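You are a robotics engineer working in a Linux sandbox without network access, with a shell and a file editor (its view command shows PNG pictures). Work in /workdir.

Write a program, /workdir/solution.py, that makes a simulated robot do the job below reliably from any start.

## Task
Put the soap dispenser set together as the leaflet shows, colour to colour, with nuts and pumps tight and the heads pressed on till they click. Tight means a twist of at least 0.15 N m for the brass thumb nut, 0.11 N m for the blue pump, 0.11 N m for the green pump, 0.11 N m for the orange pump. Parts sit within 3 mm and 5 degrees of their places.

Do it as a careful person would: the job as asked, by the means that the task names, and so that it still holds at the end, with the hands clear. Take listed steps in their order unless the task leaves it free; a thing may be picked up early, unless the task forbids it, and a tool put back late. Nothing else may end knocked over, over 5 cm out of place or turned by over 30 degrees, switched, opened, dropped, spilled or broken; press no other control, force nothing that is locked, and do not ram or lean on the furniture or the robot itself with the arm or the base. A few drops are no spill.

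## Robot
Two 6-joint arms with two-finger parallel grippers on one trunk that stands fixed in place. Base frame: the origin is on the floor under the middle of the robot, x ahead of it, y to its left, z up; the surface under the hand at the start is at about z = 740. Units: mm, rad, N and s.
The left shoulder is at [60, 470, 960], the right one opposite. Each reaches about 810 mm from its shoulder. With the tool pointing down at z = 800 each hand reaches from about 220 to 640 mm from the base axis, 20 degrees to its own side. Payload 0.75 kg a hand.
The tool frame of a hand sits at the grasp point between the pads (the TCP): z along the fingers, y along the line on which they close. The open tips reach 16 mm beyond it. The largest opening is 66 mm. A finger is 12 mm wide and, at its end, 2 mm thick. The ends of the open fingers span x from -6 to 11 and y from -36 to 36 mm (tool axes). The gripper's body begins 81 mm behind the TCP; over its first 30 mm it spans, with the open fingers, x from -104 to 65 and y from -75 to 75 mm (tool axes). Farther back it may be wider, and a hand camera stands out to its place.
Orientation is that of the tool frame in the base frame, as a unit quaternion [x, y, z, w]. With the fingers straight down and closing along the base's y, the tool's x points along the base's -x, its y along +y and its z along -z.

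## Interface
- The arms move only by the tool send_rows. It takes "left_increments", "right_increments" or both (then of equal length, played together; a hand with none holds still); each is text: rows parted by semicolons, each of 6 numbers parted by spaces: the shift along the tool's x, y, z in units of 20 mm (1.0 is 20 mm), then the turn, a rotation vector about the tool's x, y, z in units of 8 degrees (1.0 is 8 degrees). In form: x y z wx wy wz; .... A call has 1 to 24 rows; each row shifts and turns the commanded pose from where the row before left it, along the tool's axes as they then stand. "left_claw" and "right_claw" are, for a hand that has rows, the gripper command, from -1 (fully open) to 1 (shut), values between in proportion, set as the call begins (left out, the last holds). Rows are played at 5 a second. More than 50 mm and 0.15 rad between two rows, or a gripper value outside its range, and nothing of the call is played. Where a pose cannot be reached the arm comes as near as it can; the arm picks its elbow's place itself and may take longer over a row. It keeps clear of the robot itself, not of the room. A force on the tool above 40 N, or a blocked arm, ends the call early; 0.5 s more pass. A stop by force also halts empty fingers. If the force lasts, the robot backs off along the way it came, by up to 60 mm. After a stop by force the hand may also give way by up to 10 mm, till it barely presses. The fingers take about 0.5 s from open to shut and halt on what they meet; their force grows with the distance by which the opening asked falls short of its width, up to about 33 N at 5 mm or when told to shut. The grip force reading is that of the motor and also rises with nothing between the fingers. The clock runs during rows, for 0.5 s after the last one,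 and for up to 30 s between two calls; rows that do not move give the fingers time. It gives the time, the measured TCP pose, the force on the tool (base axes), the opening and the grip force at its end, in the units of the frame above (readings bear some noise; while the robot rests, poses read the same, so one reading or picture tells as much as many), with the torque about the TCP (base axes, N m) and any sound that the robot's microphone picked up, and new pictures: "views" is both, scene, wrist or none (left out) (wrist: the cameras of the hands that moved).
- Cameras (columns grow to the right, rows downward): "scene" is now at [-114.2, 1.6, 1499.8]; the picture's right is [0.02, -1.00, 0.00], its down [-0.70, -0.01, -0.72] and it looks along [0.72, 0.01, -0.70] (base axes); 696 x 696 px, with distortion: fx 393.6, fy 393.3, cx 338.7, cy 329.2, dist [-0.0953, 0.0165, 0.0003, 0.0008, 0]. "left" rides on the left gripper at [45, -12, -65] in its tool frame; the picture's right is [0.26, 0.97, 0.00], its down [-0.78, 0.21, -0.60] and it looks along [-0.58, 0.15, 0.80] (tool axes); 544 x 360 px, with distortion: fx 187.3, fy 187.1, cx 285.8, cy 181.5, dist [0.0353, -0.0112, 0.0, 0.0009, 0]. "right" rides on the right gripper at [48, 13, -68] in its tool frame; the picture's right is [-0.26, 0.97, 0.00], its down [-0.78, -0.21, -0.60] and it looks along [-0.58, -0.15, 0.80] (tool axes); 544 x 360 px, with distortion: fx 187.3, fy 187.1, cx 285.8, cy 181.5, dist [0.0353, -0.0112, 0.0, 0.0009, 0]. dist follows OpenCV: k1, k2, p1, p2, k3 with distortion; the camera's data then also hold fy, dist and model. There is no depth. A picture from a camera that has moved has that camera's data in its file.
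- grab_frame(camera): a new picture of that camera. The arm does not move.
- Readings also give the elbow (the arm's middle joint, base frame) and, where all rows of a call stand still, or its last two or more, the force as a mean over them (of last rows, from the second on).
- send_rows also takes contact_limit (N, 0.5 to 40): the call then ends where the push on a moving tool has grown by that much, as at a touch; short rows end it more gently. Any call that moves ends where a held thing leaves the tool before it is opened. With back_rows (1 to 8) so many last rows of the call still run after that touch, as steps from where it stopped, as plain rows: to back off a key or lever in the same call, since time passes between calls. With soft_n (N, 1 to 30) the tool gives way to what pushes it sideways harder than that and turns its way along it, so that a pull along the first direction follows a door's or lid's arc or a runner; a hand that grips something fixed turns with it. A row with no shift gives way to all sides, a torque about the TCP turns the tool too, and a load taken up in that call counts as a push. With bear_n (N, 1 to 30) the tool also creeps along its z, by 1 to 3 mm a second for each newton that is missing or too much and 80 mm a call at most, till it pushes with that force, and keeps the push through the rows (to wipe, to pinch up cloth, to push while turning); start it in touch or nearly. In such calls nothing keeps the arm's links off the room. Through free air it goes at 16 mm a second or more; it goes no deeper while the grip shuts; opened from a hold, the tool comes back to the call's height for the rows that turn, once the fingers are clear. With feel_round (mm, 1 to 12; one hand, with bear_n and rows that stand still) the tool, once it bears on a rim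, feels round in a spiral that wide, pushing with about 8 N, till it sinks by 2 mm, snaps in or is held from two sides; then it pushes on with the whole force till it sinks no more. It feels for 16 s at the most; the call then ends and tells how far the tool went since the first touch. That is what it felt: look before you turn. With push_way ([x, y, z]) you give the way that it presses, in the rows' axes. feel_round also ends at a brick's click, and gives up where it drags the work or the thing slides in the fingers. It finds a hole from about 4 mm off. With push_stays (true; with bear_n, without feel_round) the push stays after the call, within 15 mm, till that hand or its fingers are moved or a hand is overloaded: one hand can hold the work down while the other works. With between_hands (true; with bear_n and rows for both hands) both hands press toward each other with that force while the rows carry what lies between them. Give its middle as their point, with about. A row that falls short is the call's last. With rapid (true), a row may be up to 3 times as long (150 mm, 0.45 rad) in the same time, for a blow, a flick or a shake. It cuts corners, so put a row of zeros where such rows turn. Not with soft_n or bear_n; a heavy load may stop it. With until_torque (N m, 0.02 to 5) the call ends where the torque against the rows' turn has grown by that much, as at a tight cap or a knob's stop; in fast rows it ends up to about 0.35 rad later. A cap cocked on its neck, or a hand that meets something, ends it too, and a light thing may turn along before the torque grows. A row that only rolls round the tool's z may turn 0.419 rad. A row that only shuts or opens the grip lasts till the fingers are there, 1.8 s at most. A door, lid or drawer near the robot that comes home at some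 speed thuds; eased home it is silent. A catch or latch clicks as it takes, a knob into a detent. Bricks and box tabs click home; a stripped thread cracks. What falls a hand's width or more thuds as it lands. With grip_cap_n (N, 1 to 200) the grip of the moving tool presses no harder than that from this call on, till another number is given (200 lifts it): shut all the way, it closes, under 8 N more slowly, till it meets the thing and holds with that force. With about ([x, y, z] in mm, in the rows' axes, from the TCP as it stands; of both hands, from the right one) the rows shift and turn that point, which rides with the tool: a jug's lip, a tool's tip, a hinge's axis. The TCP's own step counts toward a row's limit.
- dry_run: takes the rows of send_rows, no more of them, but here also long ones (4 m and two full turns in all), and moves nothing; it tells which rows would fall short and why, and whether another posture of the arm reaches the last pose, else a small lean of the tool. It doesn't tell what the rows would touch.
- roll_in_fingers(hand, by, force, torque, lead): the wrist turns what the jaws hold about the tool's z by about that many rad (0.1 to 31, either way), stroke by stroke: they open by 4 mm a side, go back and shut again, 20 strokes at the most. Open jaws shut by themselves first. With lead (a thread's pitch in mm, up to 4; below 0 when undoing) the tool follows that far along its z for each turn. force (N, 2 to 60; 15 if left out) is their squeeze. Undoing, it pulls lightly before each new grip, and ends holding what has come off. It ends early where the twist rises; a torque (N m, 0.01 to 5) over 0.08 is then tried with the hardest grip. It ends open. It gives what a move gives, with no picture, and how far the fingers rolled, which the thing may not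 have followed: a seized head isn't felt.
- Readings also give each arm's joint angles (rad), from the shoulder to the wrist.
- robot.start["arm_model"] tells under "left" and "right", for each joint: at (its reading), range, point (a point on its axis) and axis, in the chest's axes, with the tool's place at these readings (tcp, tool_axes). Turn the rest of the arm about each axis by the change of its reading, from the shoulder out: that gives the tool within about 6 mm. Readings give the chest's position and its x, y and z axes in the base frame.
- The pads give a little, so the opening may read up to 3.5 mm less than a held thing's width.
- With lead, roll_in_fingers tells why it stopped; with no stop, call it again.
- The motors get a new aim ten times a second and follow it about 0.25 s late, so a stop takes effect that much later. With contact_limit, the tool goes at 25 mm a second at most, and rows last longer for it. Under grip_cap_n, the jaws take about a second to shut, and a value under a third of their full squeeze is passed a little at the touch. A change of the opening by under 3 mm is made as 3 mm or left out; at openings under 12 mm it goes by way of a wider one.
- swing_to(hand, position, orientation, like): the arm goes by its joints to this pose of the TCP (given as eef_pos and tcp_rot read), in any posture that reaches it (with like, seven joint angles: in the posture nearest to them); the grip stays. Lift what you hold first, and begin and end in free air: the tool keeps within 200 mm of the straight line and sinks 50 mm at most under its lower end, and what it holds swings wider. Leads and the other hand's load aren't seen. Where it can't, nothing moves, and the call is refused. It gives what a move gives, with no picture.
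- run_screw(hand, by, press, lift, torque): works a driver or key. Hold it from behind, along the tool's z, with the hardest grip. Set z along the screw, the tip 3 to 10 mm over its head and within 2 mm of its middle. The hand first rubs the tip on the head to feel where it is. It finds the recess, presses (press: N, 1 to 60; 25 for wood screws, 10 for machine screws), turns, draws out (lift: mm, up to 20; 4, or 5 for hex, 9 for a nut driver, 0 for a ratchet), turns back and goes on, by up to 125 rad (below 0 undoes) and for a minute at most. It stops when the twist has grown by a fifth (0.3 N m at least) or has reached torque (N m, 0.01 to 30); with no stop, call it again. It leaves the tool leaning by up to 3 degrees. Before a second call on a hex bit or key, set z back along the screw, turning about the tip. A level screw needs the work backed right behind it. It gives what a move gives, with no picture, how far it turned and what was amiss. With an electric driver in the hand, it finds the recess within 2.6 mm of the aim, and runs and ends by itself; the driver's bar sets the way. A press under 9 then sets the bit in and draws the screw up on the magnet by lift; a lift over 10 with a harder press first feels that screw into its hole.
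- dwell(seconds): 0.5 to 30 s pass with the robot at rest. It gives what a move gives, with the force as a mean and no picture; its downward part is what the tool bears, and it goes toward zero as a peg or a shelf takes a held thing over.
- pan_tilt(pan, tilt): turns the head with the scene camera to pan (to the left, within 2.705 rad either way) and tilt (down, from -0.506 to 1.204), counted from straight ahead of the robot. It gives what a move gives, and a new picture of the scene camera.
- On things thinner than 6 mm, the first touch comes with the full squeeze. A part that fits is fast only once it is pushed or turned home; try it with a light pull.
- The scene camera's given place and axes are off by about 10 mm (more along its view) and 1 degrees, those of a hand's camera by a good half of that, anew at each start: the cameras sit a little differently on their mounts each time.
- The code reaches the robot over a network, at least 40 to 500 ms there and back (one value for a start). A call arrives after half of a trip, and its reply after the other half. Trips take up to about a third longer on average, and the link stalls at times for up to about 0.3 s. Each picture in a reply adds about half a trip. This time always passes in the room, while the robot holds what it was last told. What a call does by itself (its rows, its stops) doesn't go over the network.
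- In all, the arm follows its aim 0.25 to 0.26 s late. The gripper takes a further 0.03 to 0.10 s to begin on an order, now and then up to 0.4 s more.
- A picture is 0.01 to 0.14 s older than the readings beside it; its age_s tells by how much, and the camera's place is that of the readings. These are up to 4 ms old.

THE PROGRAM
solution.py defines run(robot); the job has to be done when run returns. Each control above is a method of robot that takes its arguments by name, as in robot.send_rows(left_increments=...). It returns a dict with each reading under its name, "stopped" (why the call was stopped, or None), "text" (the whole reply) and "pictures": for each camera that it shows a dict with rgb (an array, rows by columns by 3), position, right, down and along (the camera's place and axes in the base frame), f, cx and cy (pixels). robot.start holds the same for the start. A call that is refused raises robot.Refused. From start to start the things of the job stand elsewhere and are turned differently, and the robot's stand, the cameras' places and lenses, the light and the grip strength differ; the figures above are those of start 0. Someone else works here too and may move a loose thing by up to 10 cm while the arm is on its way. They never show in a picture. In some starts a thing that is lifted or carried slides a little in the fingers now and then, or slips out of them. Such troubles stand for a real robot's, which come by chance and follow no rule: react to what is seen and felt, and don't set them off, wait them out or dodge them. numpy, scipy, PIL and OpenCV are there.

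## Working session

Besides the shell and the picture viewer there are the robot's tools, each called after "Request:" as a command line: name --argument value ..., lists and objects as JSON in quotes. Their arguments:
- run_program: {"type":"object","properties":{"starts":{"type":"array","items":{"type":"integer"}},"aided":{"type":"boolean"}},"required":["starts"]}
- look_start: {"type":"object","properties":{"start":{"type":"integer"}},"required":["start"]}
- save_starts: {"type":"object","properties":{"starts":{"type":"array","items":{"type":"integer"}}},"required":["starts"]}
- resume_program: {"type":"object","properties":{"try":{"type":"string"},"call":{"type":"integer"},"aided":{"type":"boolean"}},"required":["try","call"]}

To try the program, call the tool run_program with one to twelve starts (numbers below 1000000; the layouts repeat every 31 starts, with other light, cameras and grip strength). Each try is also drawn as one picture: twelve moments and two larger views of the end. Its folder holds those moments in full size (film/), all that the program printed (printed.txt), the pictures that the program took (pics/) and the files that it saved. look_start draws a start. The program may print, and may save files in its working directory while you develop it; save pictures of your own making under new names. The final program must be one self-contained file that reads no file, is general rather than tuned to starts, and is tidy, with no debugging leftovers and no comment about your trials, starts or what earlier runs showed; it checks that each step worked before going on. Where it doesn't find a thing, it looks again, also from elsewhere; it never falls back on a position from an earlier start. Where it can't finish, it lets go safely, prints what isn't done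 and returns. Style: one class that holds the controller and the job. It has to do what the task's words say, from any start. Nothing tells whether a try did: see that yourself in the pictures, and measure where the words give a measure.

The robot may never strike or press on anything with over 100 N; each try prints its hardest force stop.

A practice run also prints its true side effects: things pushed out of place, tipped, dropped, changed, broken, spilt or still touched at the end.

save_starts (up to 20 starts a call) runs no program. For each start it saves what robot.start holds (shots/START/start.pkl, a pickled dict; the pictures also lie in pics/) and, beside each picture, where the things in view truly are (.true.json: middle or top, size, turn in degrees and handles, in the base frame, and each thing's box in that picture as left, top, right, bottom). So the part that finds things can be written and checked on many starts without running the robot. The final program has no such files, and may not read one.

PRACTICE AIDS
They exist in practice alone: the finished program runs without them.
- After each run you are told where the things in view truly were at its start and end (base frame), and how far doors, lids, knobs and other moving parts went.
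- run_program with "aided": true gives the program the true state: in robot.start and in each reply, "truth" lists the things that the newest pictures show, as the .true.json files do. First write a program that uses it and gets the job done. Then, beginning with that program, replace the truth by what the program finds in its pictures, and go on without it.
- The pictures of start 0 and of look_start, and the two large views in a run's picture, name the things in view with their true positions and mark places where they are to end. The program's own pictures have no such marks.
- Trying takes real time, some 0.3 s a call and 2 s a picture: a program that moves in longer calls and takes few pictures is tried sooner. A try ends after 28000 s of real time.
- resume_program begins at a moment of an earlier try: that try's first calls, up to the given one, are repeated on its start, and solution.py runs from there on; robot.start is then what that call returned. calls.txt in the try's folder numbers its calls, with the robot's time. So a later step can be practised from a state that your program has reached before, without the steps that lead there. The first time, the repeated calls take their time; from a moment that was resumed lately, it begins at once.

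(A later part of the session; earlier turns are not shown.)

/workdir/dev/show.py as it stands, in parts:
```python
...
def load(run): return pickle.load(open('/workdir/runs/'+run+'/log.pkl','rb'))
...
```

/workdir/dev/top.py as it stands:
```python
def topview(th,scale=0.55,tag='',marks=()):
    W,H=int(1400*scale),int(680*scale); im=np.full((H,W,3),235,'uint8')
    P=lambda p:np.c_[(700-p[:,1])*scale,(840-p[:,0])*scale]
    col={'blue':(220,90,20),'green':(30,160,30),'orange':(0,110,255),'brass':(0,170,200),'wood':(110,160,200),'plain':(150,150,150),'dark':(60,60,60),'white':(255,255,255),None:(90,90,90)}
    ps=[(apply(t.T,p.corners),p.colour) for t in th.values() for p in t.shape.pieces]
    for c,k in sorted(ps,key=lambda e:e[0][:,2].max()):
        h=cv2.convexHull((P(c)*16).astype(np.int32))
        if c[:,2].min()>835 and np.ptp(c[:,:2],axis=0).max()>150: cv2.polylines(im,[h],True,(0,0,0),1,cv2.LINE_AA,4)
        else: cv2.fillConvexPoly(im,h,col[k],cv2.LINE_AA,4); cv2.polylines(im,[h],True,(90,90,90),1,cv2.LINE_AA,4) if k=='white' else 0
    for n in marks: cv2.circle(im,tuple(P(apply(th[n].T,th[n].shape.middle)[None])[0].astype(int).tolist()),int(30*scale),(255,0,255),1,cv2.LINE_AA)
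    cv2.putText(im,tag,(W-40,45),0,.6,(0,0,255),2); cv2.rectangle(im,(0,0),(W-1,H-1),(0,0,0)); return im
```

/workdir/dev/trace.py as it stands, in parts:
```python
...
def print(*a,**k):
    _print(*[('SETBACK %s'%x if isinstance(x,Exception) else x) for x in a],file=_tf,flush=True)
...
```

View /workdir/runs/076_start335/film.png

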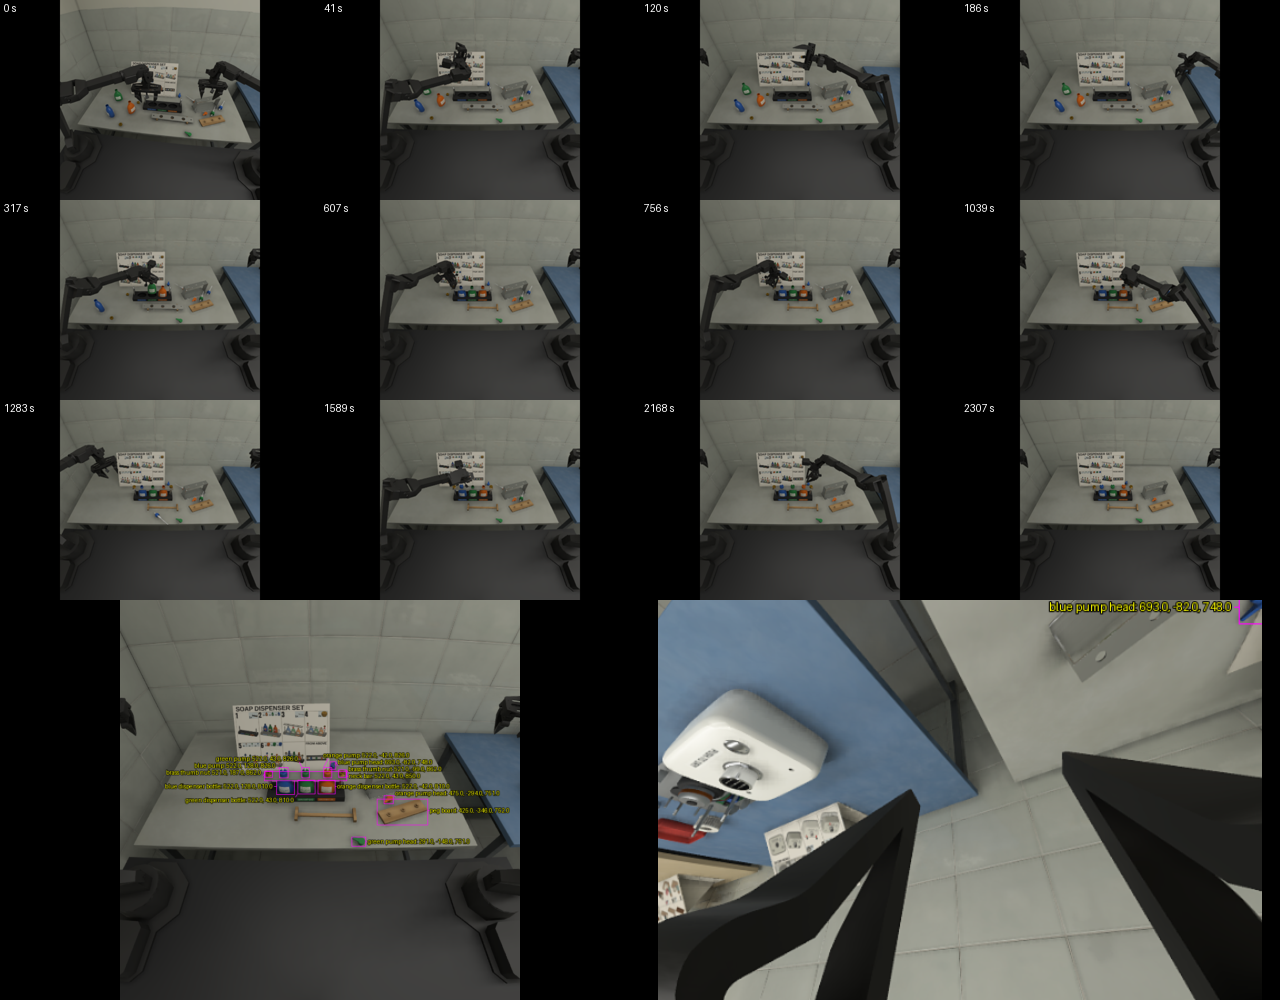

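```bash
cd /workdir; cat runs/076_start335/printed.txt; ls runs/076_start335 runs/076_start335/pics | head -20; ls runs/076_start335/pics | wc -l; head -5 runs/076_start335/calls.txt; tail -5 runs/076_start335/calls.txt
```

```text
something is in the left hand's way
the blue pump doesn't get tight
the blue head can't be got at
the blue head can't be got at
the blue head can't be got at
the blue head can't be got at
the blue head can't be got at
the blue head can't be got at
the blue head can't be got at
the blue head can't be got at
Not done: the blue head can't be got at; not fitted: blue head, green head, orange head
runs/076_start335:
calls.txt
film
film.png
pics
printed.txt
solution.py

runs/076_start335/pics:
000_left.json
000_left.png
000_right.json
000_right.png
000_scene.json
000_scene.png
007_scene.json
007_scene.png
009_left.json
009_left.png
013_left.json
488
1 1.1 s send_rows
2 2.8 s swing_to
3 4.4 s swing_to
4 5.6 s send_rows
5 7.6 s swing_to
1122 2296.8 s send_rows
1123 2297.8 s swing_to
1124 2303.4 s send_rows
1125 2304.4 s swing_to
1126 2306.5 s swing_to
```

```bash
cd /workdir && cat src/d_plan.py
```

```text
# ----------------------------------------------------------------- planning

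# How far forward and up the hands must keep from the robot's deck, and from the columns of its shoulders.
DECK, COLUMN, COLUMN_HALF_WIDTH = (172.0, 831.0), (160.0, 901.0), 49.0
PARKED = np.array([-0.2, -0.25, 1.6, 0.0, 1.4, 0.0])
STANDOFF, SLACK = 45.0, 12.0
DETOUR, ONWARD_UNKNOWN = 3.0, 25.0
SYMMETRY = {"bottle": 180, "bar": 180, "nut": 10, "pump": 10, "head": 360, "holder": 180, "stand": 360}
LIFT = {"bottle": 45.0, "bar": 45.0, "nut": 30.0, "pump": 115.0, "head": 30.0}
TURNED_WIDTH = {"nut": 24, "pump": 30, "head": 26}
# Degrees by which the camera's side of the hand dips, and what that costs in fitting.
# The foot of a long part drops out of the picture, and a pump's own collar can hide the neck.
VIEWS = {"pump": ((-50, -44, 0, 30, 37, 41, 180), (0.5, 2.5, 2.5, 0, 0, 7, 20)),
         "bottle": ((-60, -48, -35, 10, 33, 45, 60), (20, 5, 2, 0, 0, 4, 20)),
         "bar": ((-45, 0, 28, 45), (2, 0, 0, 4)), None: ((-40, 10, 45, 180), (4, 0, 0, 20))}
# Other ways than upright in which a part may be laid down, while it is being turned over.
HALFWAY = {"nut": RESTING["nut"][2:], "head": [RESTING["head"][2]] + [pose(rot_x(side * np.pi / 2), 14 * UP) for side in (1, -1)]}
# Raking: the fingers' gap, the height from which they are set down, their push (N) on top of a part, and how far it goes.
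RAKE = Record(gap=12, hover=4.0, push=6.0, distances=(30, 60, 110, 180))
SWEEP = np.array([1.1, 1.0, 0.8, 0.6, 0.7, 0.3])


def clearance(balls, poses, things, floor=TABLE, ample=30.0):
    """For each pose, how far balls that ride on it stay from the table, the robot and the things."""
    points = balls[:, :3] @ poses[:, :3, :3].transpose(0, 2, 1) + poses[:, None, :3, 3]
    radii = balls[:, 3]
    x, y, z = np.moveaxis(points, -1, 0)
    deck = np.maximum(x - DECK[0], z - DECK[1])
    column = np.maximum(np.maximum(x - COLUMN[0], z - COLUMN[1]), np.abs(np.abs(y) - SHOULDER["left"][1]) - COLUMN_HALF_WIDTH)
    free = np.minimum((np.minimum(z - floor, np.minimum(deck, column)) - radii).min(1), ample)
    low, high = points.min(1) - radii.max() - ample, points.max(1) + radii.max() + ample
    for thing in things:
        corners = apply(thing.T, thing.shape.corners)
        near = np.flatnonzero((low < corners.max(0)).all(1) & (high > corners.min(0)).all(1) & (free > -4))
        local = apply(inverse(thing.T), points[near])
        outside = np.maximum(thing.shape.low - local, local - thing.shape.high).max(2)
        row, ball = np.nonzero(outside - radii < free[near, None])
        if len(row):
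            gaps = np.min([distance_to(piece, local[row, ball]) for piece in thing.shape.pieces], 0)
            np.minimum.at(free, near[row], gaps - radii[ball])
    return free


def grasp(spot, azimuth, tilt, roll, depth=0.0, side=0.0):
    """The tool's pose in a part's frame, from angles in degrees; the pads meet at the spot."""
    axes = rot_z(np.radians(azimuth)) @ rot_x(np.radians(side)) @ tool_axes(0, *np.radians([tilt, roll]))
    return pose(axes, np.array(spot, float) - axes @ (PAD - [0, 0, depth]))


def carried(shape, grip):
    """The balls of a held part in the tool frame."""
    balls = part_balls(shape)
    return np.c_[apply(grip, balls[:, :3]), balls[:, 3]]


def awkwardness(q):
    """A cost of postures near full stretch, a straight wrist or a joint's end; infinite where out of reach."""
    margin = np.minimum(q - JOINT_LOW, JOINT_HIGH - q)[..., 3:].min(-1)
    cost = (8 * np.maximum(1.0 - q[..., 2], 0) + 60 * np.maximum(0.6 - q[..., 2], 0) + 6 * np.maximum(q[..., 2] - 2.45, 0)
            + 25 * np.maximum(q[..., 1] - 1.1, 0) + 8 * np.maximum(0.35 - np.abs(q[..., 4]), 0)
            + 15 * np.maximum(0.2 - margin, 0) + 0.6 * (q[..., 4] < 0) + 0.1 * np.abs(q[..., 3]) + 0.05 * np.abs(q[..., 5]))
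    return np.nan_to_num(cost, nan=np.inf)


def rate(hand, poses, balls, things, floor=TABLE, least=1.5, near=None):
    """The best posture for each tool pose, and a cost that is infinite where it is out of reach or not free."""
    options = postures(hand, poses)
    costs = awkwardness(options)
    if near is not None:
        costs += 0.3 * np.nan_to_num(np.abs(options - near)[..., 3:].sum(-1))
    row, flip = np.arange(len(poses)), costs.argmin(1)
    cost = costs[row, flip]
    able = np.flatnonzero(np.isfinite(cost))
    for some in np.split(able, np.arange(500, len(able), 500)) if len(able) and things is not None else ():
        room = clearance(balls, poses[some], things, floor)
        cost[some] += np.where(room < least, np.inf, 15 / np.maximum(room + 1, 1))
    return options[row, flip], cost


def raised(hand, q, rise):
    """A posture like q with the tool higher up, and nearer to the shoulder if it has to be."""
    T = forward(hand, q)
    inward = unit((SHOULDER[hand] - T[:3, 3]) * [1, 1, 0])
    for share in (0, 0.3, 0.7):
        path = joint_path(hand, straight(T, shifted(T, rise * (UP + share * inward)), 25), q)
        if path and path[-1][2] > min(q[2], 0.6):
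            return path[-1]
    return np.maximum(q - [0, rise / 450, 0, 0, 0, 0], JOINT_LOW)


def route(hand, start, goal, balls, things, floor=TABLE):
    """Postures to swing through from one to another, no higher than need be; None if there is no free way."""
    def room(stops):
        steps = [np.linspace(a, b, int(np.abs((b - a) * SWEEP).max() / 0.04) + 2) for a, b in zip(stops, stops[1:])]
        return clearance(balls, np.array([forward(hand, q) for q in np.vstack(steps)]), things, floor).min()

    needs = [min(room([q, q]) - 2, 20) for q in (start, goal)]
    if room([start, goal]) >= min(needs) and (min(needs) >= 16 or np.abs(goal - start).max() < 0.3):
        return [goal]
    ends = [[], []]
    for rise in (30, 60, 100, 150, 210, 280):
        for side, q in enumerate((start, goal)):
            high = raised(hand, q, rise)
            if room([q, high]) >= needs[side]:
                ends[side].append(high)
        for way in ([*ends[0][-1:], goal], [*ends[1][-1:], goal], [*ends[0][-1:], *ends[1][-1:], goal]):
            high = ([start] * (len(way) < 3) + way)[:2 + (len(way) < 3)]
            if len(way) > 1 and room([start] + way) >= min(needs) and room(high) >= 16:
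                return way
    return None


def way_out(hand, q, balls, things, ways, tolerance=1.0):
    """Of ways, each a list of shifts from the tool's pose at q, the one with most room.

    It has to end under the open sky. It may be tighter than its start by a tolerance, but once free it has to stay so.
    None if there is no such way.
    """
    T = forward(hand, q)
    least = min(clearance(balls, T[None], things)[0], 2.0) - tolerance
    best, most = None, -np.inf
    for rank, shifts in enumerate(ways):
        stops = [T] + [shifted(T, shift) for shift in shifts]
        above = clearance(balls, np.array([shifted(stops[-1], rise * UP) for rise in range(0, 121, 12)]), things)
        if above[0] < 6 or above.min() < 2 or 0.3 * min(above[0], 18) + 7 - 0.1 * rank < most:
            continue
        poses = [step for a, b in zip(stops, stops[1:]) for step in straight(a, b, 7)]
        path = joint_path(hand, poses, q)
        room = clearance(balls, np.array(poses), things) if path else None
        if path and (room >= np.clip(np.maximum.accumulate(room) - tolerance, least, max(least, 1 - tolerance))).all():
            worth = (np.minimum(room, 6).mean() + np.minimum(room, 1).min() + 0.3 * min(above[0], 18) - 0.1 * rank
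                     - 8 * max(0.55 - np.min(path, 0)[2], 0))
            if worth > most:
                best, most = Record(stops=stops[1:], q=path[-1]), worth
    return best


def ways_back(T):
    """Ways for an empty hand to come to a grasp or to leave it."""
    back = -STANDOFF * T[:3, 2]
    return [[back, back + 25 * UP], [back], [back, 2 * back], [back, back + 60 * UP], [back, 3 * back],
            [back, back + 110 * UP], [back / 2, back / 2 + 60 * UP]]


def ways_up(T):
    """Ways to take a part from where it lies."""
    level = [np.array([np.cos(a), np.sin(a), 0]) for a in np.arange(0, 6.2, np.pi / 4)]
    return ([[50 * UP], [130 * UP], [15 * UP, 15 * UP - 70 * T[:3, 2]], [4 * UP, 4 * UP - 110 * T[:3, 2]]]
            + [[rise * UP, rise * UP + far * way, (rise + 45) * UP + far * way]
               for rise in (6, 45) for far in (25, 70, 120) for way in level])


def aimed_at(target, distance, azimuths, tilts, rolls):
    """Tool poses that point at a target, from angles in degrees."""
    axes = [tool_axes(*np.radians([a, t, r])) for a in azimuths for t in tilts for r in rolls]
    return np.array([pose(R, target - distance * R[:, 2]) for R in axes])


def grasp_rows(kind):
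    """The grasps of a kind of thing. Those that can't fit a part serve to fetch it out of a tight place."""
    def family(spot, width, cost, tilts, azimuths=(0,), skews=(0,), sides=(0,), depths=(0,), fits=-1, wider=0):
        return [Record(pose=grasp(spot, azimuth, tilt, roll + skew, depth, side), width=width, fits=tilt <= fits,
                       opening=width + SLACK + wider + abs(skew) // 4,
                       cost=cost + abs(skew) / 12 + abs(side) / 8 - depth / 3)
                for azimuth in azimuths for tilt in tilts for roll in (0, 180)
                for skew in skews for side in sides for depth in depths]

    def either_way(*azimuths):
        return sorted({(sign * azimuth + half) % 360 for azimuth in azimuths for sign in (1, -1) for half in (0, 180)})

    if kind == "holder":
        return [row for y in (103, -103) for z in (45, 60) for row in family((-8, y, z), 4, 0, range(35, 86, 5), wider=6)]
    if kind == "stand":
        return [row for y in POSTS for row in family((0, y, 80), 13, 0, range(40, 81, 10), range(0, 360, 15), wider=6)]
    if kind == "bottle":
        return family((0, 0, 109), 22, 0, range(0, 121, 10), range(0, 180, 10), fits=90)
    if kind == "bar":
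        return [row for y in (0, -15, 15) for tilt in range(0, 46, 3)
                for row in family((0, y, 3), 42, abs(y) / 5 + tilt / 40, [tilt], [90], depths=(0, -5.5), fits=90)]
    if kind == "nut":
        return (family((0, 0, 12), 24, 0, range(0, 181, 5), fits=90)
                + family((0, 0, 12), 24, 1, range(20, 56, 5), skews=(-36, -24, -12, 12, 24, 36), depths=(-3,))
                + family((0, 0, 12), 24, 1, range(125, 181, 10), depths=(-4.5,)))
    if kind == "pump":
        across = range(35, 146, 10)
        return (family((0, 0, 9), 30, 0, range(30, 151, 6), fits=90) + family((0, 0, -10), 12, 1.5, across)
                + family((0, 0, 9), 30, 1.5, across, skews=(-28, -14, 14, 28)) + family((0, 0, 35), 8, 5, across)
                + [row for z in (-38, -60, -86) for row in family((0, 0, z), 4, 2 - z / 25, across, skews=range(-40, 41, 20))])
    cap, spout, steep = (0, 0, 17), (25, 0, 18.2), [*range(0, 56, 10), *range(130, 181, 10)]
    return ([row for skew in (0, 10, 20)
             for row in family(cap, 26, skew / 20, range(0, 181, 10), either_way(skew), depths=(0, -3.5), fits=90)]
            + family(cap, 26, 1, steep, either_way(0, 15, 30), sides=(-24, -12, 12, 24), depths=(-1.5,), wider=2)
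            + family(cap, 26, 3, steep, either_way(33, 46), depths=(0, -3.5), wider=12)
            + family((11.2, 0, 18), 48, 5, steep, either_way(90, 75), depths=(-2,))
            + family(spout, 10, 4, steep, either_way(0, 15, 30), depths=(-3,), wider=2)
            + family((0, 0, 5), 16, 0, [*range(110, 150, 5), *range(150, 181, 10)], either_way(60, 75, 90))
            + family((23, 0, 18.2), 6, -8, [0], range(-30, 211, 15), sides=[90], depths=(0, -2.5), fits=90))


def table_of(kind, rows):
    """Grasps as arrays, each in all the turns that leave the thing the same.

    For fitting, those cost least in which the camera looks past the part at what lies below it;
    that counts as far as the fingers close along a level line.
    """
    spins = np.array([pose(rot_z(np.radians(turn))) for turn in range(0, 360, SYMMETRY[kind])])
    poses, widths, openings, costs, fits = (np.array([vars(row)[key] for row in rows])
                                            for key in ("pose", "width", "opening", "cost", "fits"))
    camera_dip = np.degrees(np.arctan2(-poses[:, 2, 0], -poses[:, 2, 2]))
    level = np.hypot(poses[:, 2, 0], poses[:, 2, 2])
    fitting = np.where(fits, level * np.interp(camera_dip, *VIEWS.get(kind, VIEWS[None])), np.inf)
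    return Record(poses=spins[None] @ poses[:, None], widths=widths, openings=openings, costs=costs, fitting=fitting)


@lru_cache(maxsize=None)
def grasp_table(kind):
    """The grasps of a kind of thing that the open hand can take up."""
    aloft = Record(shape=next(shape for shape in SHAPES.values() if shape.kind == kind), T=pose(None, (2000, 0, 2000)))

    def room(row, gap, *backs):
        poses = np.array([aloft.T @ row.pose @ pose(None, -back * UP) for back in backs])
        return clearance(hand_balls(gap), poses, [aloft]).min()

    return table_of(kind, [row for row in grasp_rows(kind) if room(row, row.opening, 0, 10, 25) > 1.5
                           and (row.opening > row.width + SLACK or room(row, row.width, 0) > 1.5 * row.fits - 2.5)])


def hold_costs(hand, table, T, things, lift=12.0, extra=0.0, near=None):
    """Cost and posture of each grasp of a thing at a pose, with room to draw back and lift. Without things, by reach."""
    tools = T @ table.poses
    cost, q = np.full(tools.shape[:2], np.inf), np.zeros(tools.shape[:2] + (6,))
    corners = np.array([(x, y, z, 1) for x, side, z in ((-110, 18, -98), (62, 20, -74), (0, 70, -80)) for y in (side, -side)])
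    able = ((tools[..., 2, :] @ corners.T).min(-1) > TABLE + 8) & np.isfinite(table.costs + extra)[:, None]
    for z, half, outer in ((16, 4, 1), (-42, 22, 26)):
        lowest = tools[..., 2, :] @ (2.5, 0, z, 1) - half * np.abs(tools[..., 2, 0])
        able &= lowest - (table.openings[:, None] / 2 + outer) * np.abs(tools[..., 2, 1]) > TABLE + 1
    for opening in np.unique(table.openings[able.any(1)]):
        some = able & (table.openings == opening)[:, None]
        q[some], cost[some] = rate(hand, tools[some], hand_balls(opening), things, near=near)
        for away in () if things is None else (tools @ pose(None, -25 * UP), pose(None, lift * UP) @ tools):
            some &= np.isfinite(cost)
            if some.any():
                cost[some] = 0.75 * cost[some] + 0.25 * rate(hand, away[some], hand_balls(opening), things, least=0.5)[1]
    row, spin = np.arange(len(cost)), cost.argmin(1)
    return cost[row, spin] + extra, q[row, spin]


def pick_cost(shape, T, things):
    table = grasp_table(shape.kind)
    return min(hold_costs(hand, table, T, things, extra=table.costs)[0].min() for hand in HANDS)


def fitting_costs(shape, goals, things):
    """For each hand and grasp, the cost of fitting a part at the best of its goals, given as (cost, pose)."""
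    table = grasp_table(shape.kind)
    return {hand: table.costs + np.min([cost + hold_costs(hand, table, T, things, LIFT[shape.kind], table.fitting)[0]
                                        for cost, T in goals], 0) for hand in HANDS}


def free_places(shape, T, things, area):
    """Poses in which a part that is at T could be laid down, each with a cost: the roomiest of every patch of the table."""
    spots = level_grid(*WORKSPACE, TABLE, 35).reshape(-1, 3)
    spots = spots[(spots[:, :2] @ area[:, :2].T + area[:, 2]).max(1) < 0]
    places = []
    for rest in RESTING[shape.kind][:1] + [rest for rest in HALFWAY.get(shape.kind, ()) if lean(T) > 45 or lean(rest) < 45]:
        turns = np.radians(np.arange(0, SYMMETRY[shape.kind] if rest[2, 2] > 0.99 else 360, 45))
        poses = np.array([pose(rot_z(turn), spot) @ rest for spot in spots for turn in turns])
        room = clearance(part_balls(shape), poses, things, floor=0, ample=60)
        patches = {(*poses[k, :2, 3] // (70 if len(turns) > 1 else 35), k % len(turns)): k for k in np.argsort(room)}
        wobbly = 10 < lean(rest) < 45
        places += [((60 - room[k]) / 30 + wobbly, poses[k]) for k in patches.values() if room[k] > 14]
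    return places


def stopovers(shape, places, holds, fittings, things):
    """Of places to lay a part down, some that one of the holds can reach, with the cost of fitting it from there."""
    table = grasp_table(shape.kind)

    def there(place, among):
        return min(hold_costs(hand, grasps, place, among, extra=extra)[0].min() for hand, grasps, extra in holds)

    def onward(place, among):
        return min(ONWARD_UNKNOWN, *(hold_costs(hand, table, place, among, extra=fittings[hand])[0].min() for hand in HANDS))

    rough = [(there(place, None), cost, place) for cost, place in places]
    rough = sorted((entry for entry in rough if np.isfinite(entry[0])), key=lambda entry: sum(entry[:2]) + onward(entry[2], None))
    free = (entry for entry in rough[:24] + rough[24:120:3] + rough[120::2] if np.isfinite(there(entry[2], things)))
    return [(cost + onward(place, things), place) for _, cost, place in islice(free, 40)]


def moves_of(hand, table, costs, q, T):
    return [Record(cost=costs[k], hand=hand, q=q[k], T=T, width=table.widths[k], opening=table.openings[k],
                   fits=np.isfinite(table.fitting[k])) for k in np.flatnonzero(np.isfinite(costs))]


def pick_moves(shape, T, goals, things, later, area):
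    """Ways to take a part toward its goals. With later things given, it is only to be set aside for that time."""
    table = grasp_table(shape.kind)
    picks = {hand: hold_costs(hand, table, T, things) for hand in HANDS}
    fittings = fitting_costs(shape, goals, later or things)
    moves = [move for hand, (costs, q) in picks.items() if not later
             for move in moves_of(hand, table, costs + fittings[hand], q, T)]
    holds = [(hand, table, costs + table.costs) for hand, (costs, _) in picks.items() if np.isfinite(costs).any()]
    if holds and shape is not BAR and not any(move.cost < DETOUR + 3 for move in moves):
        stops = stopovers(shape, free_places(shape, T, things + (later or []), area), holds, fittings, later or things)
        for hand, _, extra in holds if stops else ():
            costs = np.min([cost + hold_costs(hand, table, place, things, 40, extra)[0] for cost, place in stops], 0)
            moves += moves_of(hand, table, DETOUR + costs, picks[hand][1], T)
    return moves


def put_moves(hand, hold, goals, things, lift, extra=0.0):
    """Ways to bring a part that is in a hold to one of its goals."""
    moves = []
    for cost, T in goals:
        costs, q = hold_costs(hand, hold, T, things, lift, cost + extra)
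        moves += moves_of(hand, hold, costs, q, forward(hand, q[0]) @ inverse(hold.poses[0, 0]))
    return moves


def turn_moves(shape, T, angles, things):
    """Ways to turn an upright part in one stroke, by as much as can be of one of some angles.

    A head's spout doesn't show against its pump to a camera that is well in front of it.
    """
    table = grasp_table(shape.kind)
    rows = np.flatnonzero(np.isfinite(table.fitting) & (table.widths == TURNED_WIDTH[shape.kind]))
    rows, spins = (index.ravel() for index in np.meshgrid(rows, np.arange(0, table.poses.shape[1], 2)))
    grasps = table.poses[rows, spins]
    in_front = np.maximum(grasps[:, 0] @ MOUNTS["left"][:, 3] - 58, 0) * (shape.kind == "head")
    slant = table.costs[rows] + 1.5 / np.maximum(-grasps[:, 2, 2], 0.01) ** 2 + in_front / 5
    moves = []
    for hand, angle in ((hand, angle) for hand in HANDS for angle in angles):
        turns = np.linspace(0, angle, int(abs(angle) / 0.17) + 2)
        tools = T @ np.array([pose(rot_z(turn)) for turn in turns])[:, None] @ grasps
        q = postures(hand, tools.reshape(-1, 4, 4)).reshape(len(turns), -1, 2, 6)
        costs = awkwardness(q)
        steps = np.cumprod((costs < 5) & (np.abs(np.diff(q, axis=0, prepend=q[:1])).max(-1) < 0.45), 0).sum(0)
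        worst = np.take_along_axis(np.maximum.accumulate(costs), np.maximum(steps - 1, 0)[None], 0)[0]
        rough = slant[:, None] + worst + 2.5 * np.abs(angle - turns[steps - 1]) / max(abs(angles[0]) / 4, 0.6)
        rough[steps < 2] = np.inf
        for k, flip in zip(*np.unravel_index(np.argsort(rough, None)[:60], rough.shape)):
            room = clearance(hand_balls(table.openings[rows[k]]), tools[:steps[k, flip], k], things) if steps[k, flip] else []
            free = int(np.cumprod(np.array(room) > 2).sum())
            if free > 1:
                short = abs(turns[steps[k, flip] - 1] - turns[free - 1]) / max(abs(angles[0]) / 4, 0.6)
                moves.append(Record(cost=rough[k, flip] + 2.5 * short + 10 / room[:free].min(), hand=hand, T=T,
                                    q=q[0, k, flip], width=table.widths[rows[k]], opening=table.openings[rows[k]],
                                    fits=True, angle=turns[free - 1]))
    return moves


def first_free(moves, shape, things, lifted=True):
    """The first of the moves whose grasp can be got at and, if it is to be lifted, left again with the thing."""
    for move in moves[:150]:
        tool = forward(move.hand, move.q)
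        move.grasp = inverse(move.T) @ tool
        move.entry = way_out(move.hand, move.q, hand_balls(move.opening), things + [Record(shape=shape, T=move.T)],
                             ways_back(tool))
        if move.entry and lifted:
            laden = np.vstack([hand_balls(move.width), carried(shape, inverse(move.grasp))])
            move.lift = way_out(move.hand, move.q, laden, things, ways_up(tool))
        if move.entry and (not lifted or move.lift):
            return move
    return None


def sweeps_clear(fixture, goal, things):
    """Whether a fixture that is dragged to a goal keeps off the things that don't ride on it."""
    away = pose(None, (1000, 0, 0))
    backs = np.array([away @ inverse(T) for T in [fixture.T] + straight(fixture.T, goal, 12)])
    for thing in things:
        if not rides_on(fixture, thing):
            room = clearance(part_balls(thing.shape), backs @ thing.T, [Record(shape=fixture.shape, T=away)], floor=-99)
            if room.min() < min(room[0] - 1, 4):
                return False
    return True


def rides_on(fixture, thing):
    return ground([fixture], apply(thing.T, thing.shape.middle)) > TABLE


def pulled_by_post(T, post, way):
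    """Where the stand ends if one of its posts is pulled: it slides lengthwise, and swings about its other half."""
    lever = 1.45 * post * T[:3, 1]
    turn = np.cross(lever, way)[2] / (lever @ lever)
    return shifted(turned_about(T, apply(T, (0, post, 0)) - lever, turn), (way @ T[:3, 1]) * T[:3, 1])


def drag_goals(fixture, far):
    """Poses to which a fixture can be dragged by going so far."""
    T, ways = fixture.T, ring(far, far, 0, sides=12)
    if fixture.shape is STAND:
        return [pulled_by_post(T, post, way) for post in POSTS for way in ways]
    return [nudged(T, np.r_[way, 0, 0, turn]) for way in ways for turn in np.radians([0, 20, -20, 40, -40])]


def drag_moves(fixture, goal, things):
    """Grasps with which an arm can drag a fixture to a goal."""
    table = grasp_table(fixture.shape.kind)
    pulls = np.linalg.norm(table.poses[:, 0, :, 3] @ (goal - fixture.T).T, axis=1)
    idle = np.where((fixture.shape is STAND) & (pulls < 0.7 * pulls.max()), np.inf, 0)
    moves = []
    for hand in HANDS:
        costs, q = hold_costs(hand, table, fixture.T, things, extra=idle)
        for move in sorted(moves_of(hand, table, costs, q, fixture.T), key=lambda move: move.cost)[:25]:
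            hold = inverse(fixture.T) @ forward(hand, move.q)
            poses = [T @ hold for T in straight(fixture.T, goal, 12)]
            path = joint_path(hand, poses, move.q)
            room = clearance(hand_balls(move.opening), np.array(poses), things).min()
            if path and room > 4:
                move.cost += awkwardness(np.array(path)).max() + 15 / room
                moves.append(move)
    return moves


def rake_ways(shape, T, things):
    """Shifts over the table, each with a cost, after which a part can be gripped."""
    ways = []
    for way in (way for far in RAKE.distances for way in ring(far, far, 0)):
        room = clearance(part_balls(shape), np.array([T] + straight(T, shifted(T, way), 8)), things, floor=0)
        if room.min() > min(room[0] - 1, 4):
            ways.append((pick_cost(shape, shifted(T, way), things) + np.linalg.norm(way) / 30 + 15 / max(room[-1], 3), way))
    return sorted((entry for entry in ways if np.isfinite(entry[0])), key=lambda entry: entry[0])[:20]


def rake_moves(shape, T, things):
    """Ways to shift a part with the fingertips: set down behind it, or where there is no room for that, on top of it."""
    corners = apply(T, np.vstack([piece.corners for piece in shape.coloured]))
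    middle, (foot, top), balls = apply(T, shape.middle), np.sort(corners[:, 2])[[0, -1]], hand_balls(RAKE.gap)
    tools = aimed_at(np.zeros(3), 0, range(0, 360, 15), range(0, 76, 15), range(-180, 180, 15))
    tips = tools[:, :3, :3] @ finger_ends(RAKE.gap).corners.T
    lowest = tips[:, 2:] < tips[:, 2:].min(2, keepdims=True) + 1.5
    tools[:, :3, 3] = np.r_[middle[:2], top + RAKE.hover] - (tips * lowest).sum(2) / lowest.sum(2)
    moves, ways, part = [], rake_ways(shape, T, things), Record(shape=shape, T=T)
    for hand in HANDS:
        costs = rate(hand, tools, balls, things, least=3)[1]
        able = tools[np.argsort(costs)[:min(np.isfinite(costs).sum(), 200)]]
        for cost, way in ways if len(able) else ():
            behind = (((corners - middle) @ unit(way)).min() - 12) * unit(way) + (foot + 5 - top) * UP
            for extra, start, stroke, push in ((0, behind, way + 8 * unit(way), 0), (4, -5 * unit(way), way, RAKE.push)):
                q, first = rate(hand, pose(None, start) @ able, balls, things + [part])
                worst = np.max([first] + [rate(hand, pose(None, start + share * stroke - RAKE.hover * UP) @ able, balls,
                                               things, near=q[:, None])[1] for share in (0, 0.3, 0.6, 1)], 0)
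                moves += [Record(cost=cost + extra + worst[k], hand=hand, q=q[k], T=T, opening=RAKE.gap, way=stroke, push=push)
                          for k in np.argsort(worst)[:6] if np.isfinite(worst[k])]
    return moves
```

```bash
cd /workdir && cat dev/p.py; cat runs/076_start335/pics/$(ls runs/076_start335/pics | grep right.json | tail -1); echo; python - <<'E'
import glob,json,numpy as np
d='runs/076_start335'
calls={int(l.split()[0]):l.split()[1] for l in open(d+'/calls.txt') if l.split()[0].isdigit()}
for f in sorted(glob.glob(d+'/pics/*.json'),key=lambda f:int(f.split('/')[-1].split('_')[0])):
    j=json.load(open(f)); n=int(f.split('/')[-1].split('_')[0])
    p=np.array(j['position']); v=np.array([680,-90,750])-p
    if np.linalg.norm(v)<330 and v@np.array(j['along'])/np.linalg.norm(v)>0.6: print(f.split('/')[-1],calls.get(n),p.round(),round(np.linalg.norm(v)))
E
```

```text
import cv2,numpy as np,glob,sys
run,a,b=sys.argv[1],int(sys.argv[2]),int(sys.argv[3]); num=lambda f:int(f.split('/')[-1].split('_')[0])
fs=[f for f in sorted(glob.glob('/workdir/runs/%s*/pics/*.png'%run),key=num) if a<=num(f)<=b and 'scene' not in f][:6]
ims=[cv2.putText(cv2.imread(f),f.split('/')[-1],(5,20),0,.6,(0,255,255),2) for f in fs]; ims+=[0*ims[0]]*(len(ims)%2)
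cv2.imwrite('/workdir/v/m.png',np.vstack([np.hstack(ims[i:i+2]) for i in range(0,len(ims),2)]))
{"position": [308.5, 9.9, 842.6], "right": [-0.9787, 0.1776, 0.1032], "down": [0.16, 0.3444, 0.925], "along": [0.1287, 0.9219, -0.3655], "f": 187.3, "cx": 285.8, "cy": 181.5, "fy": 187.1, "dist": [0.0353, -0.0112, 0.0, 0.0009, 0], "model": "radial", "age_s": 0.045}
054_right.json 100.3 [ 582. -130. 1018.] 289
065_right.json 122.1 [ 545. -244.  916.] 264
153_right.json 300.0 [ 584. -127. 1028.] 297
171_left.json 328.1 [456.  23. 945.] 317
173_left.json 332.2 [459.  23. 919.] 300
256_left.json 477.8 [508. 124. 931.] 329
459_left.json 963.8 [461. -40. 929.] 287
461_left.json 970.2 [460. -38. 898.] 270
469_left.json 990.0 [437. -13. 946.] 321
640_right.json 1337.9 [ 544. -184.  983.] 286
877_right.json 1827.1 [467.  23. 960.] 320
898_left.json 1867.4 [449.  36. 916.] 311
906_left.json 1885.2 [448.  37. 916.] 312
913_left.json 1895.9 [448.  36. 914.] 311
921_left.json 1912.7 [448.  36. 914.] 310
927_left.json 1922.3 [449.  35. 913.] 309
934_left.json 1935.4 [449.  36. 911.] 309
941_left.json 1944.8 [448.  36. 911.] 309
949_left.json 1960.1 [449.  36. 914.] 310
956_left.json 1968.7 [448.  36. 912.] 310
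964_left.json 1983.4 [447.  38. 914.] 312
978_right.json 2010.9 [ 585. -207.  872.] 194
980_right.json 2013.9 [ 584. -208.  811.] 164
985_right.json 2024.1 [ 595. -205.  796.] 150
987_right.json 2027.4 [ 596. -205.  927.] 227
1051_right.json 2146.4 [449. -31. 956.] 315
1141_right.json None [ 566. -136.  867.] 169
1143_right.json None [ 566. -135.  810.] 136
1148_right.json None [ 577. -122.  789.] 115
1150_right.json None [ 577. -122.  841.] 141
1152_right.json None [ 576. -123.  842.] 142
1161_right.json None [ 633. -250.  947.] 258
1163_right.json None [ 586. -162. 1042.] 315
1166_right.json None [ 637. -194.  986.] 262
1168_right.json None [ 689. -301.  990.] 320
1170_right.json None [ 661. -316.  961.] 310
```

```bash
cd /workdir && python - <<'E'
import cv2,numpy as np
d='runs/076_start335/pics/'
fs=['065_right','978_right','987_right','1141_right','1143_right','1148_right','1150_right','1166_right']
ims=[cv2.putText(cv2.imread(d+f+'.png'),f,(5,20),0,.6,(0,255,255),2) for f in fs]
cv2.imwrite('v/m.png',np.vstack([np.hstack(ims[i:i+2]) for i in range(0,len(ims),2)]))
E
sed -n '1070,1130p' runs/076_start335/calls.txt | tr '\n' ';'; ls runs/076_start335/pics/*.png | sed 's/.*\///' | sort -n | tail -25 | tr '\n' ' '
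```

```text
1070 2183.5 s send_rows;1071 2184.5 s send_rows;1072 2187.2 s send_rows;1073 2188.2 s send_rows;1074 2189.2 s send_rows;1075 2190.6 s send_rows;1076 2191.7 s send_rows;1077 2194.1 s send_rows;1078 2195.2 s send_rows;1079 2199.1 s swing_to;1080 2200.2 s send_rows;1081 2203.1 s send_rows;1082 2204.3 s send_rows;1083 2205.9 s send_rows;1084 2207.3 s send_rows;1085 2209.6 s send_rows;1086 2211.0 s send_rows;1087 2213.7 s swing_to;1088 2216.1 s swing_to;1089 2217.1 s send_rows;1090 2219.1 s swing_to;1091 2220.1 s send_rows;1092 2223.1 s swing_to;1093 2225.9 s swing_to;1094 2226.9 s send_rows;1095 2228.3 s swing_to;1096 2229.4 s send_rows;1097 2230.8 s swing_to;1098 2231.9 s send_rows;1099 2240.6 s send_rows;1100 2241.6 s swing_to;1101 2242.9 s send_rows;1102 2246.0 s swing_to;1103 2247.1 s send_rows;1104 2248.7 s swing_to;1105 2249.7 s send_rows;1106 2252.1 s swing_to;1107 2253.2 s send_rows;1108 2255.1 s swing_to;1109 2256.1 s send_rows;1110 2257.7 s swing_to;1111 2258.8 s send_rows;1112 2265.1 s send_rows;1113 2266.1 s swing_to;1114 2271.3 s send_rows;1115 2272.4 s swing_to;1116 2277.6 s send_rows;1117 2278.6 s swing_to;1118 2284.1 s send_rows;1119 2285.2 s swing_to;1120 2290.5 s send_rows;1121 2291.5 s swing_to;1122 2296.8 s send_rows;1123 2297.8 s swing_to;1124 2303.4 s send_rows;1125 2304.4 s swing_to;1126 2306.5 s swing_to;1066_right.png 1071_right.png 1079_right.png 1087_right.png 1095_right.png 1101_right.png 1109_right.png 1117_right.png 1127_right.png 1137_right.png 1141_right.png 1143_right.png 1148_right.png 1150_right.png 1152_right.png 1161_right.png 1163_right.png 1166_right.png 1168_right.png 1170_right.png 1175_right.png 1177_right.png 1179_right.png 1181_right.png 1183_right.png 
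```

View /workdir/v/m.png

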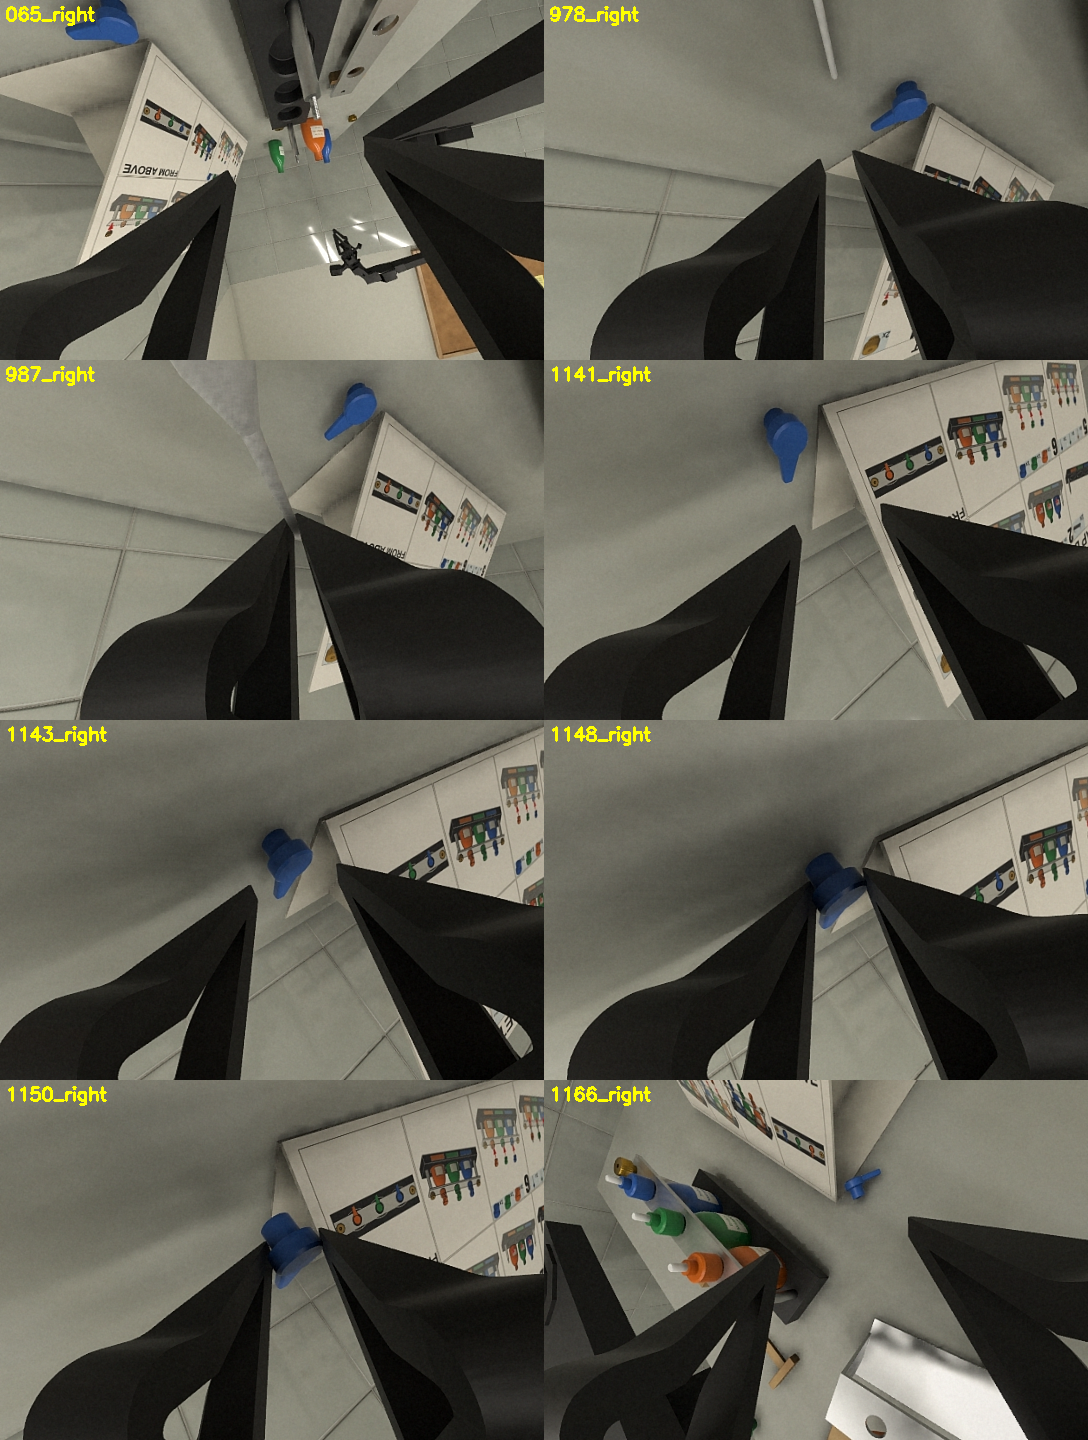

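```bash
cd /workdir && cat dev/w.py; echo ------; cat dev/t47.py; echo ------; cat runs/076_start335/pics/1148_right.json runs/076_start335/pics/1150_right.json runs/076_start335/pics/1152_right.json; ls worlds | head; ls runs | grep -E "_start(25|56|87|118|149|180|211|242)$"
```

```text
exec(open('/workdir/dev/off.py').read())
exec(open('/workdir/dev/top.py').read())
def getworld(st):
    Wd=pickle.load(open('/workdir/worlds/%d.pkl'%st,'rb')); th={}
    sh={'stand':STAND,'leaflet':LEAFLET,'neck bar':BAR,'peg board':PEG_BOARD,'pump holder':HOLDER}
    for n,T in Wd.items():
        c=n.split()[0]
        if n in sh: th[n]=Record(shape=sh[n],T=T)
        elif 'nut' in n: th[n]=Record(shape=NUT,T=T)
        elif 'bottle' in n: th[c+' bottle']=Record(shape=BOTTLES[c],T=T)
        elif 'head' in n: th[c+' head']=Record(shape=HEADS[c],T=T)
        else: th[n]=Record(shape=PUMPS[c],T=T)
    a,b=sorted([th.pop('nut1'),th.pop('nut2')],key=lambda t:-t.T[1,3]); th['left nut'],th['right nut']=a,b
    th['rest']=Record(shape=REST,T=up(th['neck bar'].T,-16)); return th
def goals(th,n):
    T=th['stand'].T@pose(None,(0,*SEATS[n]))
    return [(abs(wrap(a,360))/120,T@pose(rot_z(np.radians(180+a)))) for a in range(0,360,30)] if 'head' in n else [(0,T)]
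def desc(m):
    if m is None: return 'NONE'
    tool=forward(m.hand,m.q); return '%s%s %.0f w%d t%d'%(m.hand[0],'' if m.direct else '+',m.cost,m.width,180-lean(tool))
def area_of(th): return ConvexHull([apply(t.T,t.shape.middle)[:2] for n,t in th.items() if n!='leaflet']).equations
SHI={**SHAPES,'leaflet':LEAFLET,'rest':REST}
def getstate(run,tag):
    d=pickle.load(open(sorted(glob.glob('/workdir/runs/%s*/state_*%s*.pkl'%(run,tag)))[0],'rb'))
    for t in d['things'].values(): t.shape=SHI[t.shape]
    x=Assembler.__new__(Assembler); vars(x).update(d); return x
------
# offline whole-job planner test with noise: t47.py SEED LAYOUT..
exec(open('/workdir/dev/w.py').read())
import time,traceback
class Fake(Assembler):
    def __init__(s,th,rng):
        s.rng=rng; s.things=th; s.arms={h:Record(held=None,grip=None,hold=None) for h in HANDS}; s.fitted=[]; s.failed=[]; s.dragged={}; s.lost=set(); s.searched=set(); s.knocked=set()
        s.fast=set(); s.done=set(); s.sunk=dict.fromkeys(ORDER,0.); s.log=Log(); s.robot=Record(Refused=KeyError); s.trying=None
        g=np.r_[rng.normal(0,3),rng.normal(0,4),0]
        for n,t in th.items(): t.T=shifted(t.T,g); s.jog(n,1,.005)
        s.homes={n:t.T for n,t in th.items()}; s.area=ConvexHull([apply(t.T,t.shape.middle)[:2] for t in s.obstacles('leaflet')]).equations
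    def jog(s,n,d,a): s.things[n].T=nudged(s.things[n].T,np.r_[s.rng.normal(0,d,2),0,0,0,s.rng.normal(0,a)])
    def drag(s,name,m):
        f=s.things[name]; r=[k for k in ORDER if k not in s.fitted and rides_on(f,s.things[k])]; T=f.T
        goal=nudged(between(T,m.goal,s.rng.uniform(.75,1.05)),np.r_[s.rng.normal(0,1.5,2),0,0,0,s.rng.normal(0,.015)]); mo=goal@inverse(T)
        s.log.append('DRAG %s %s %.0f'%(name.split()[-1],(goal-T)[:2,3].round(),np.degrees(heading(mo))))
        s.place(name,goal); s.homes[name]=goal
        for k in r: s.things[k].T=mo@s.things[k].T
    def survey(s): pass
    def search(s,name): s.searched.add(name); s.lost.discard(name); s.jog(name,.7,.005)
    def free_hands(s): pass
    def note_knocks(s): pass
    def park(s,h): pass
    def pick_up(s,name,m):
        s.trying=m; a=s.arms[m.hand]; a.held=name; a.grip=inverse(m.grasp); a.hold=Record(move=m)
        if m.cost>15: s.log.append('pick %s c%.0f w%d'%(name,m.cost,m.width))
    def lay_down(s,hand,m):
        a=s.arms[hand]; n=a.held; s.log.append(('lay%.0f '%m.cost if m else 'LAYBACK ')+n); m=m or a.hold.move; s.things[n].T=m.T; a.held=None; s.jog(n,3,.05)
    def seat(s,name,m):
        s.arms[m.hand].held=None; s.fitted.append(name); s.things[name].T=m.T
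        if m.cost>8: s.log.append('seat %s c%.0f'%(name,m.cost))
    def tighten(s,name):
        m=s.best_turn(name,[-LONG_STROKE]); s.fast.add(name)
        if m.cost>9: s.log.append('turn %s c%.0f t%.0f a%.0f'%(name,m.cost,180-lean(forward(m.hand,m.q)),np.degrees(m.angle)))
    def press_on(s,name): s.best_turn(name,[.2,-.2]); s.fast.add(name)
    def face_front(s,name): s.best_turn(name,[s.askew(name)+.2])
print_=print
import os
class Log(list):
    def append(s,x):
        list.append(s,x)
        if os.environ.get("V"): print_(time.strftime("%M:%S"),x,flush=True)
def one(n):
    t0=time.time(); x=Fake(getworld(n),np.random.default_rng(1000*int(sys.argv[1])+n))
    globals()['print']=lambda *a:x.log.append('!'+str(a[0]))
    try: x.work()
    except Exception: x.log.append(traceback.format_exc()[-600:])
    print_(n,'t%.0f'%(time.time()-t0),'; '.join(x.log).replace('orange','o').replace('green','g').replace('blue','b'),flush=True)
from multiprocessing import Pool
with Pool(2) as p: p.map(one,list(map(int,sys.argv[2:])),1)
------
{"position": [576.9, -122.5, 788.8], "right": [-0.1777, 0.8485, 0.4984], "down": [0.4195, -0.3928, 0.8184], "along": [0.8902, 0.3545, -0.2862], "f": 187.3, "cx": 285.8, "cy": 181.5, "fy": 187.1, "dist": [0.0353, -0.0112, 0.0, 0.0009, 0], "model": "radial", "age_s": 0.018}{"position": [576.9, -121.7, 841.2], "right": [-0.1774, 0.8459, 0.503], "down": [0.423, -0.396, 0.815], "along": [0.8886, 0.3574, -0.2876], "f": 187.3, "cx": 285.8, "cy": 181.5, "fy": 187.1, "dist": [0.0353, -0.0112, 0.0, 0.0009, 0], "model": "radial", "age_s": 0.031}{"position": [576.5, -122.9, 842.1], "right": [-0.1614, 0.8448, 0.5102], "down": [0.4057, -0.4145, 0.8146], "along": [0.8996, 0.3386, -0.2757], "f": 187.3, "cx": 285.8, "cy": 181.5, "fy": 187.1, "dist": [0.0353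, -0.0112, 0.0, 0.0009, 0], "model": "radial", "age_s": 0.03}0.pkl
1.pkl
10.pkl
11.pkl
12.pkl
13.pkl
14.pkl
15.pkl
16.pkl
17.pkl
039_start25
057_start87
060_start87
061_start118
072_start180
```

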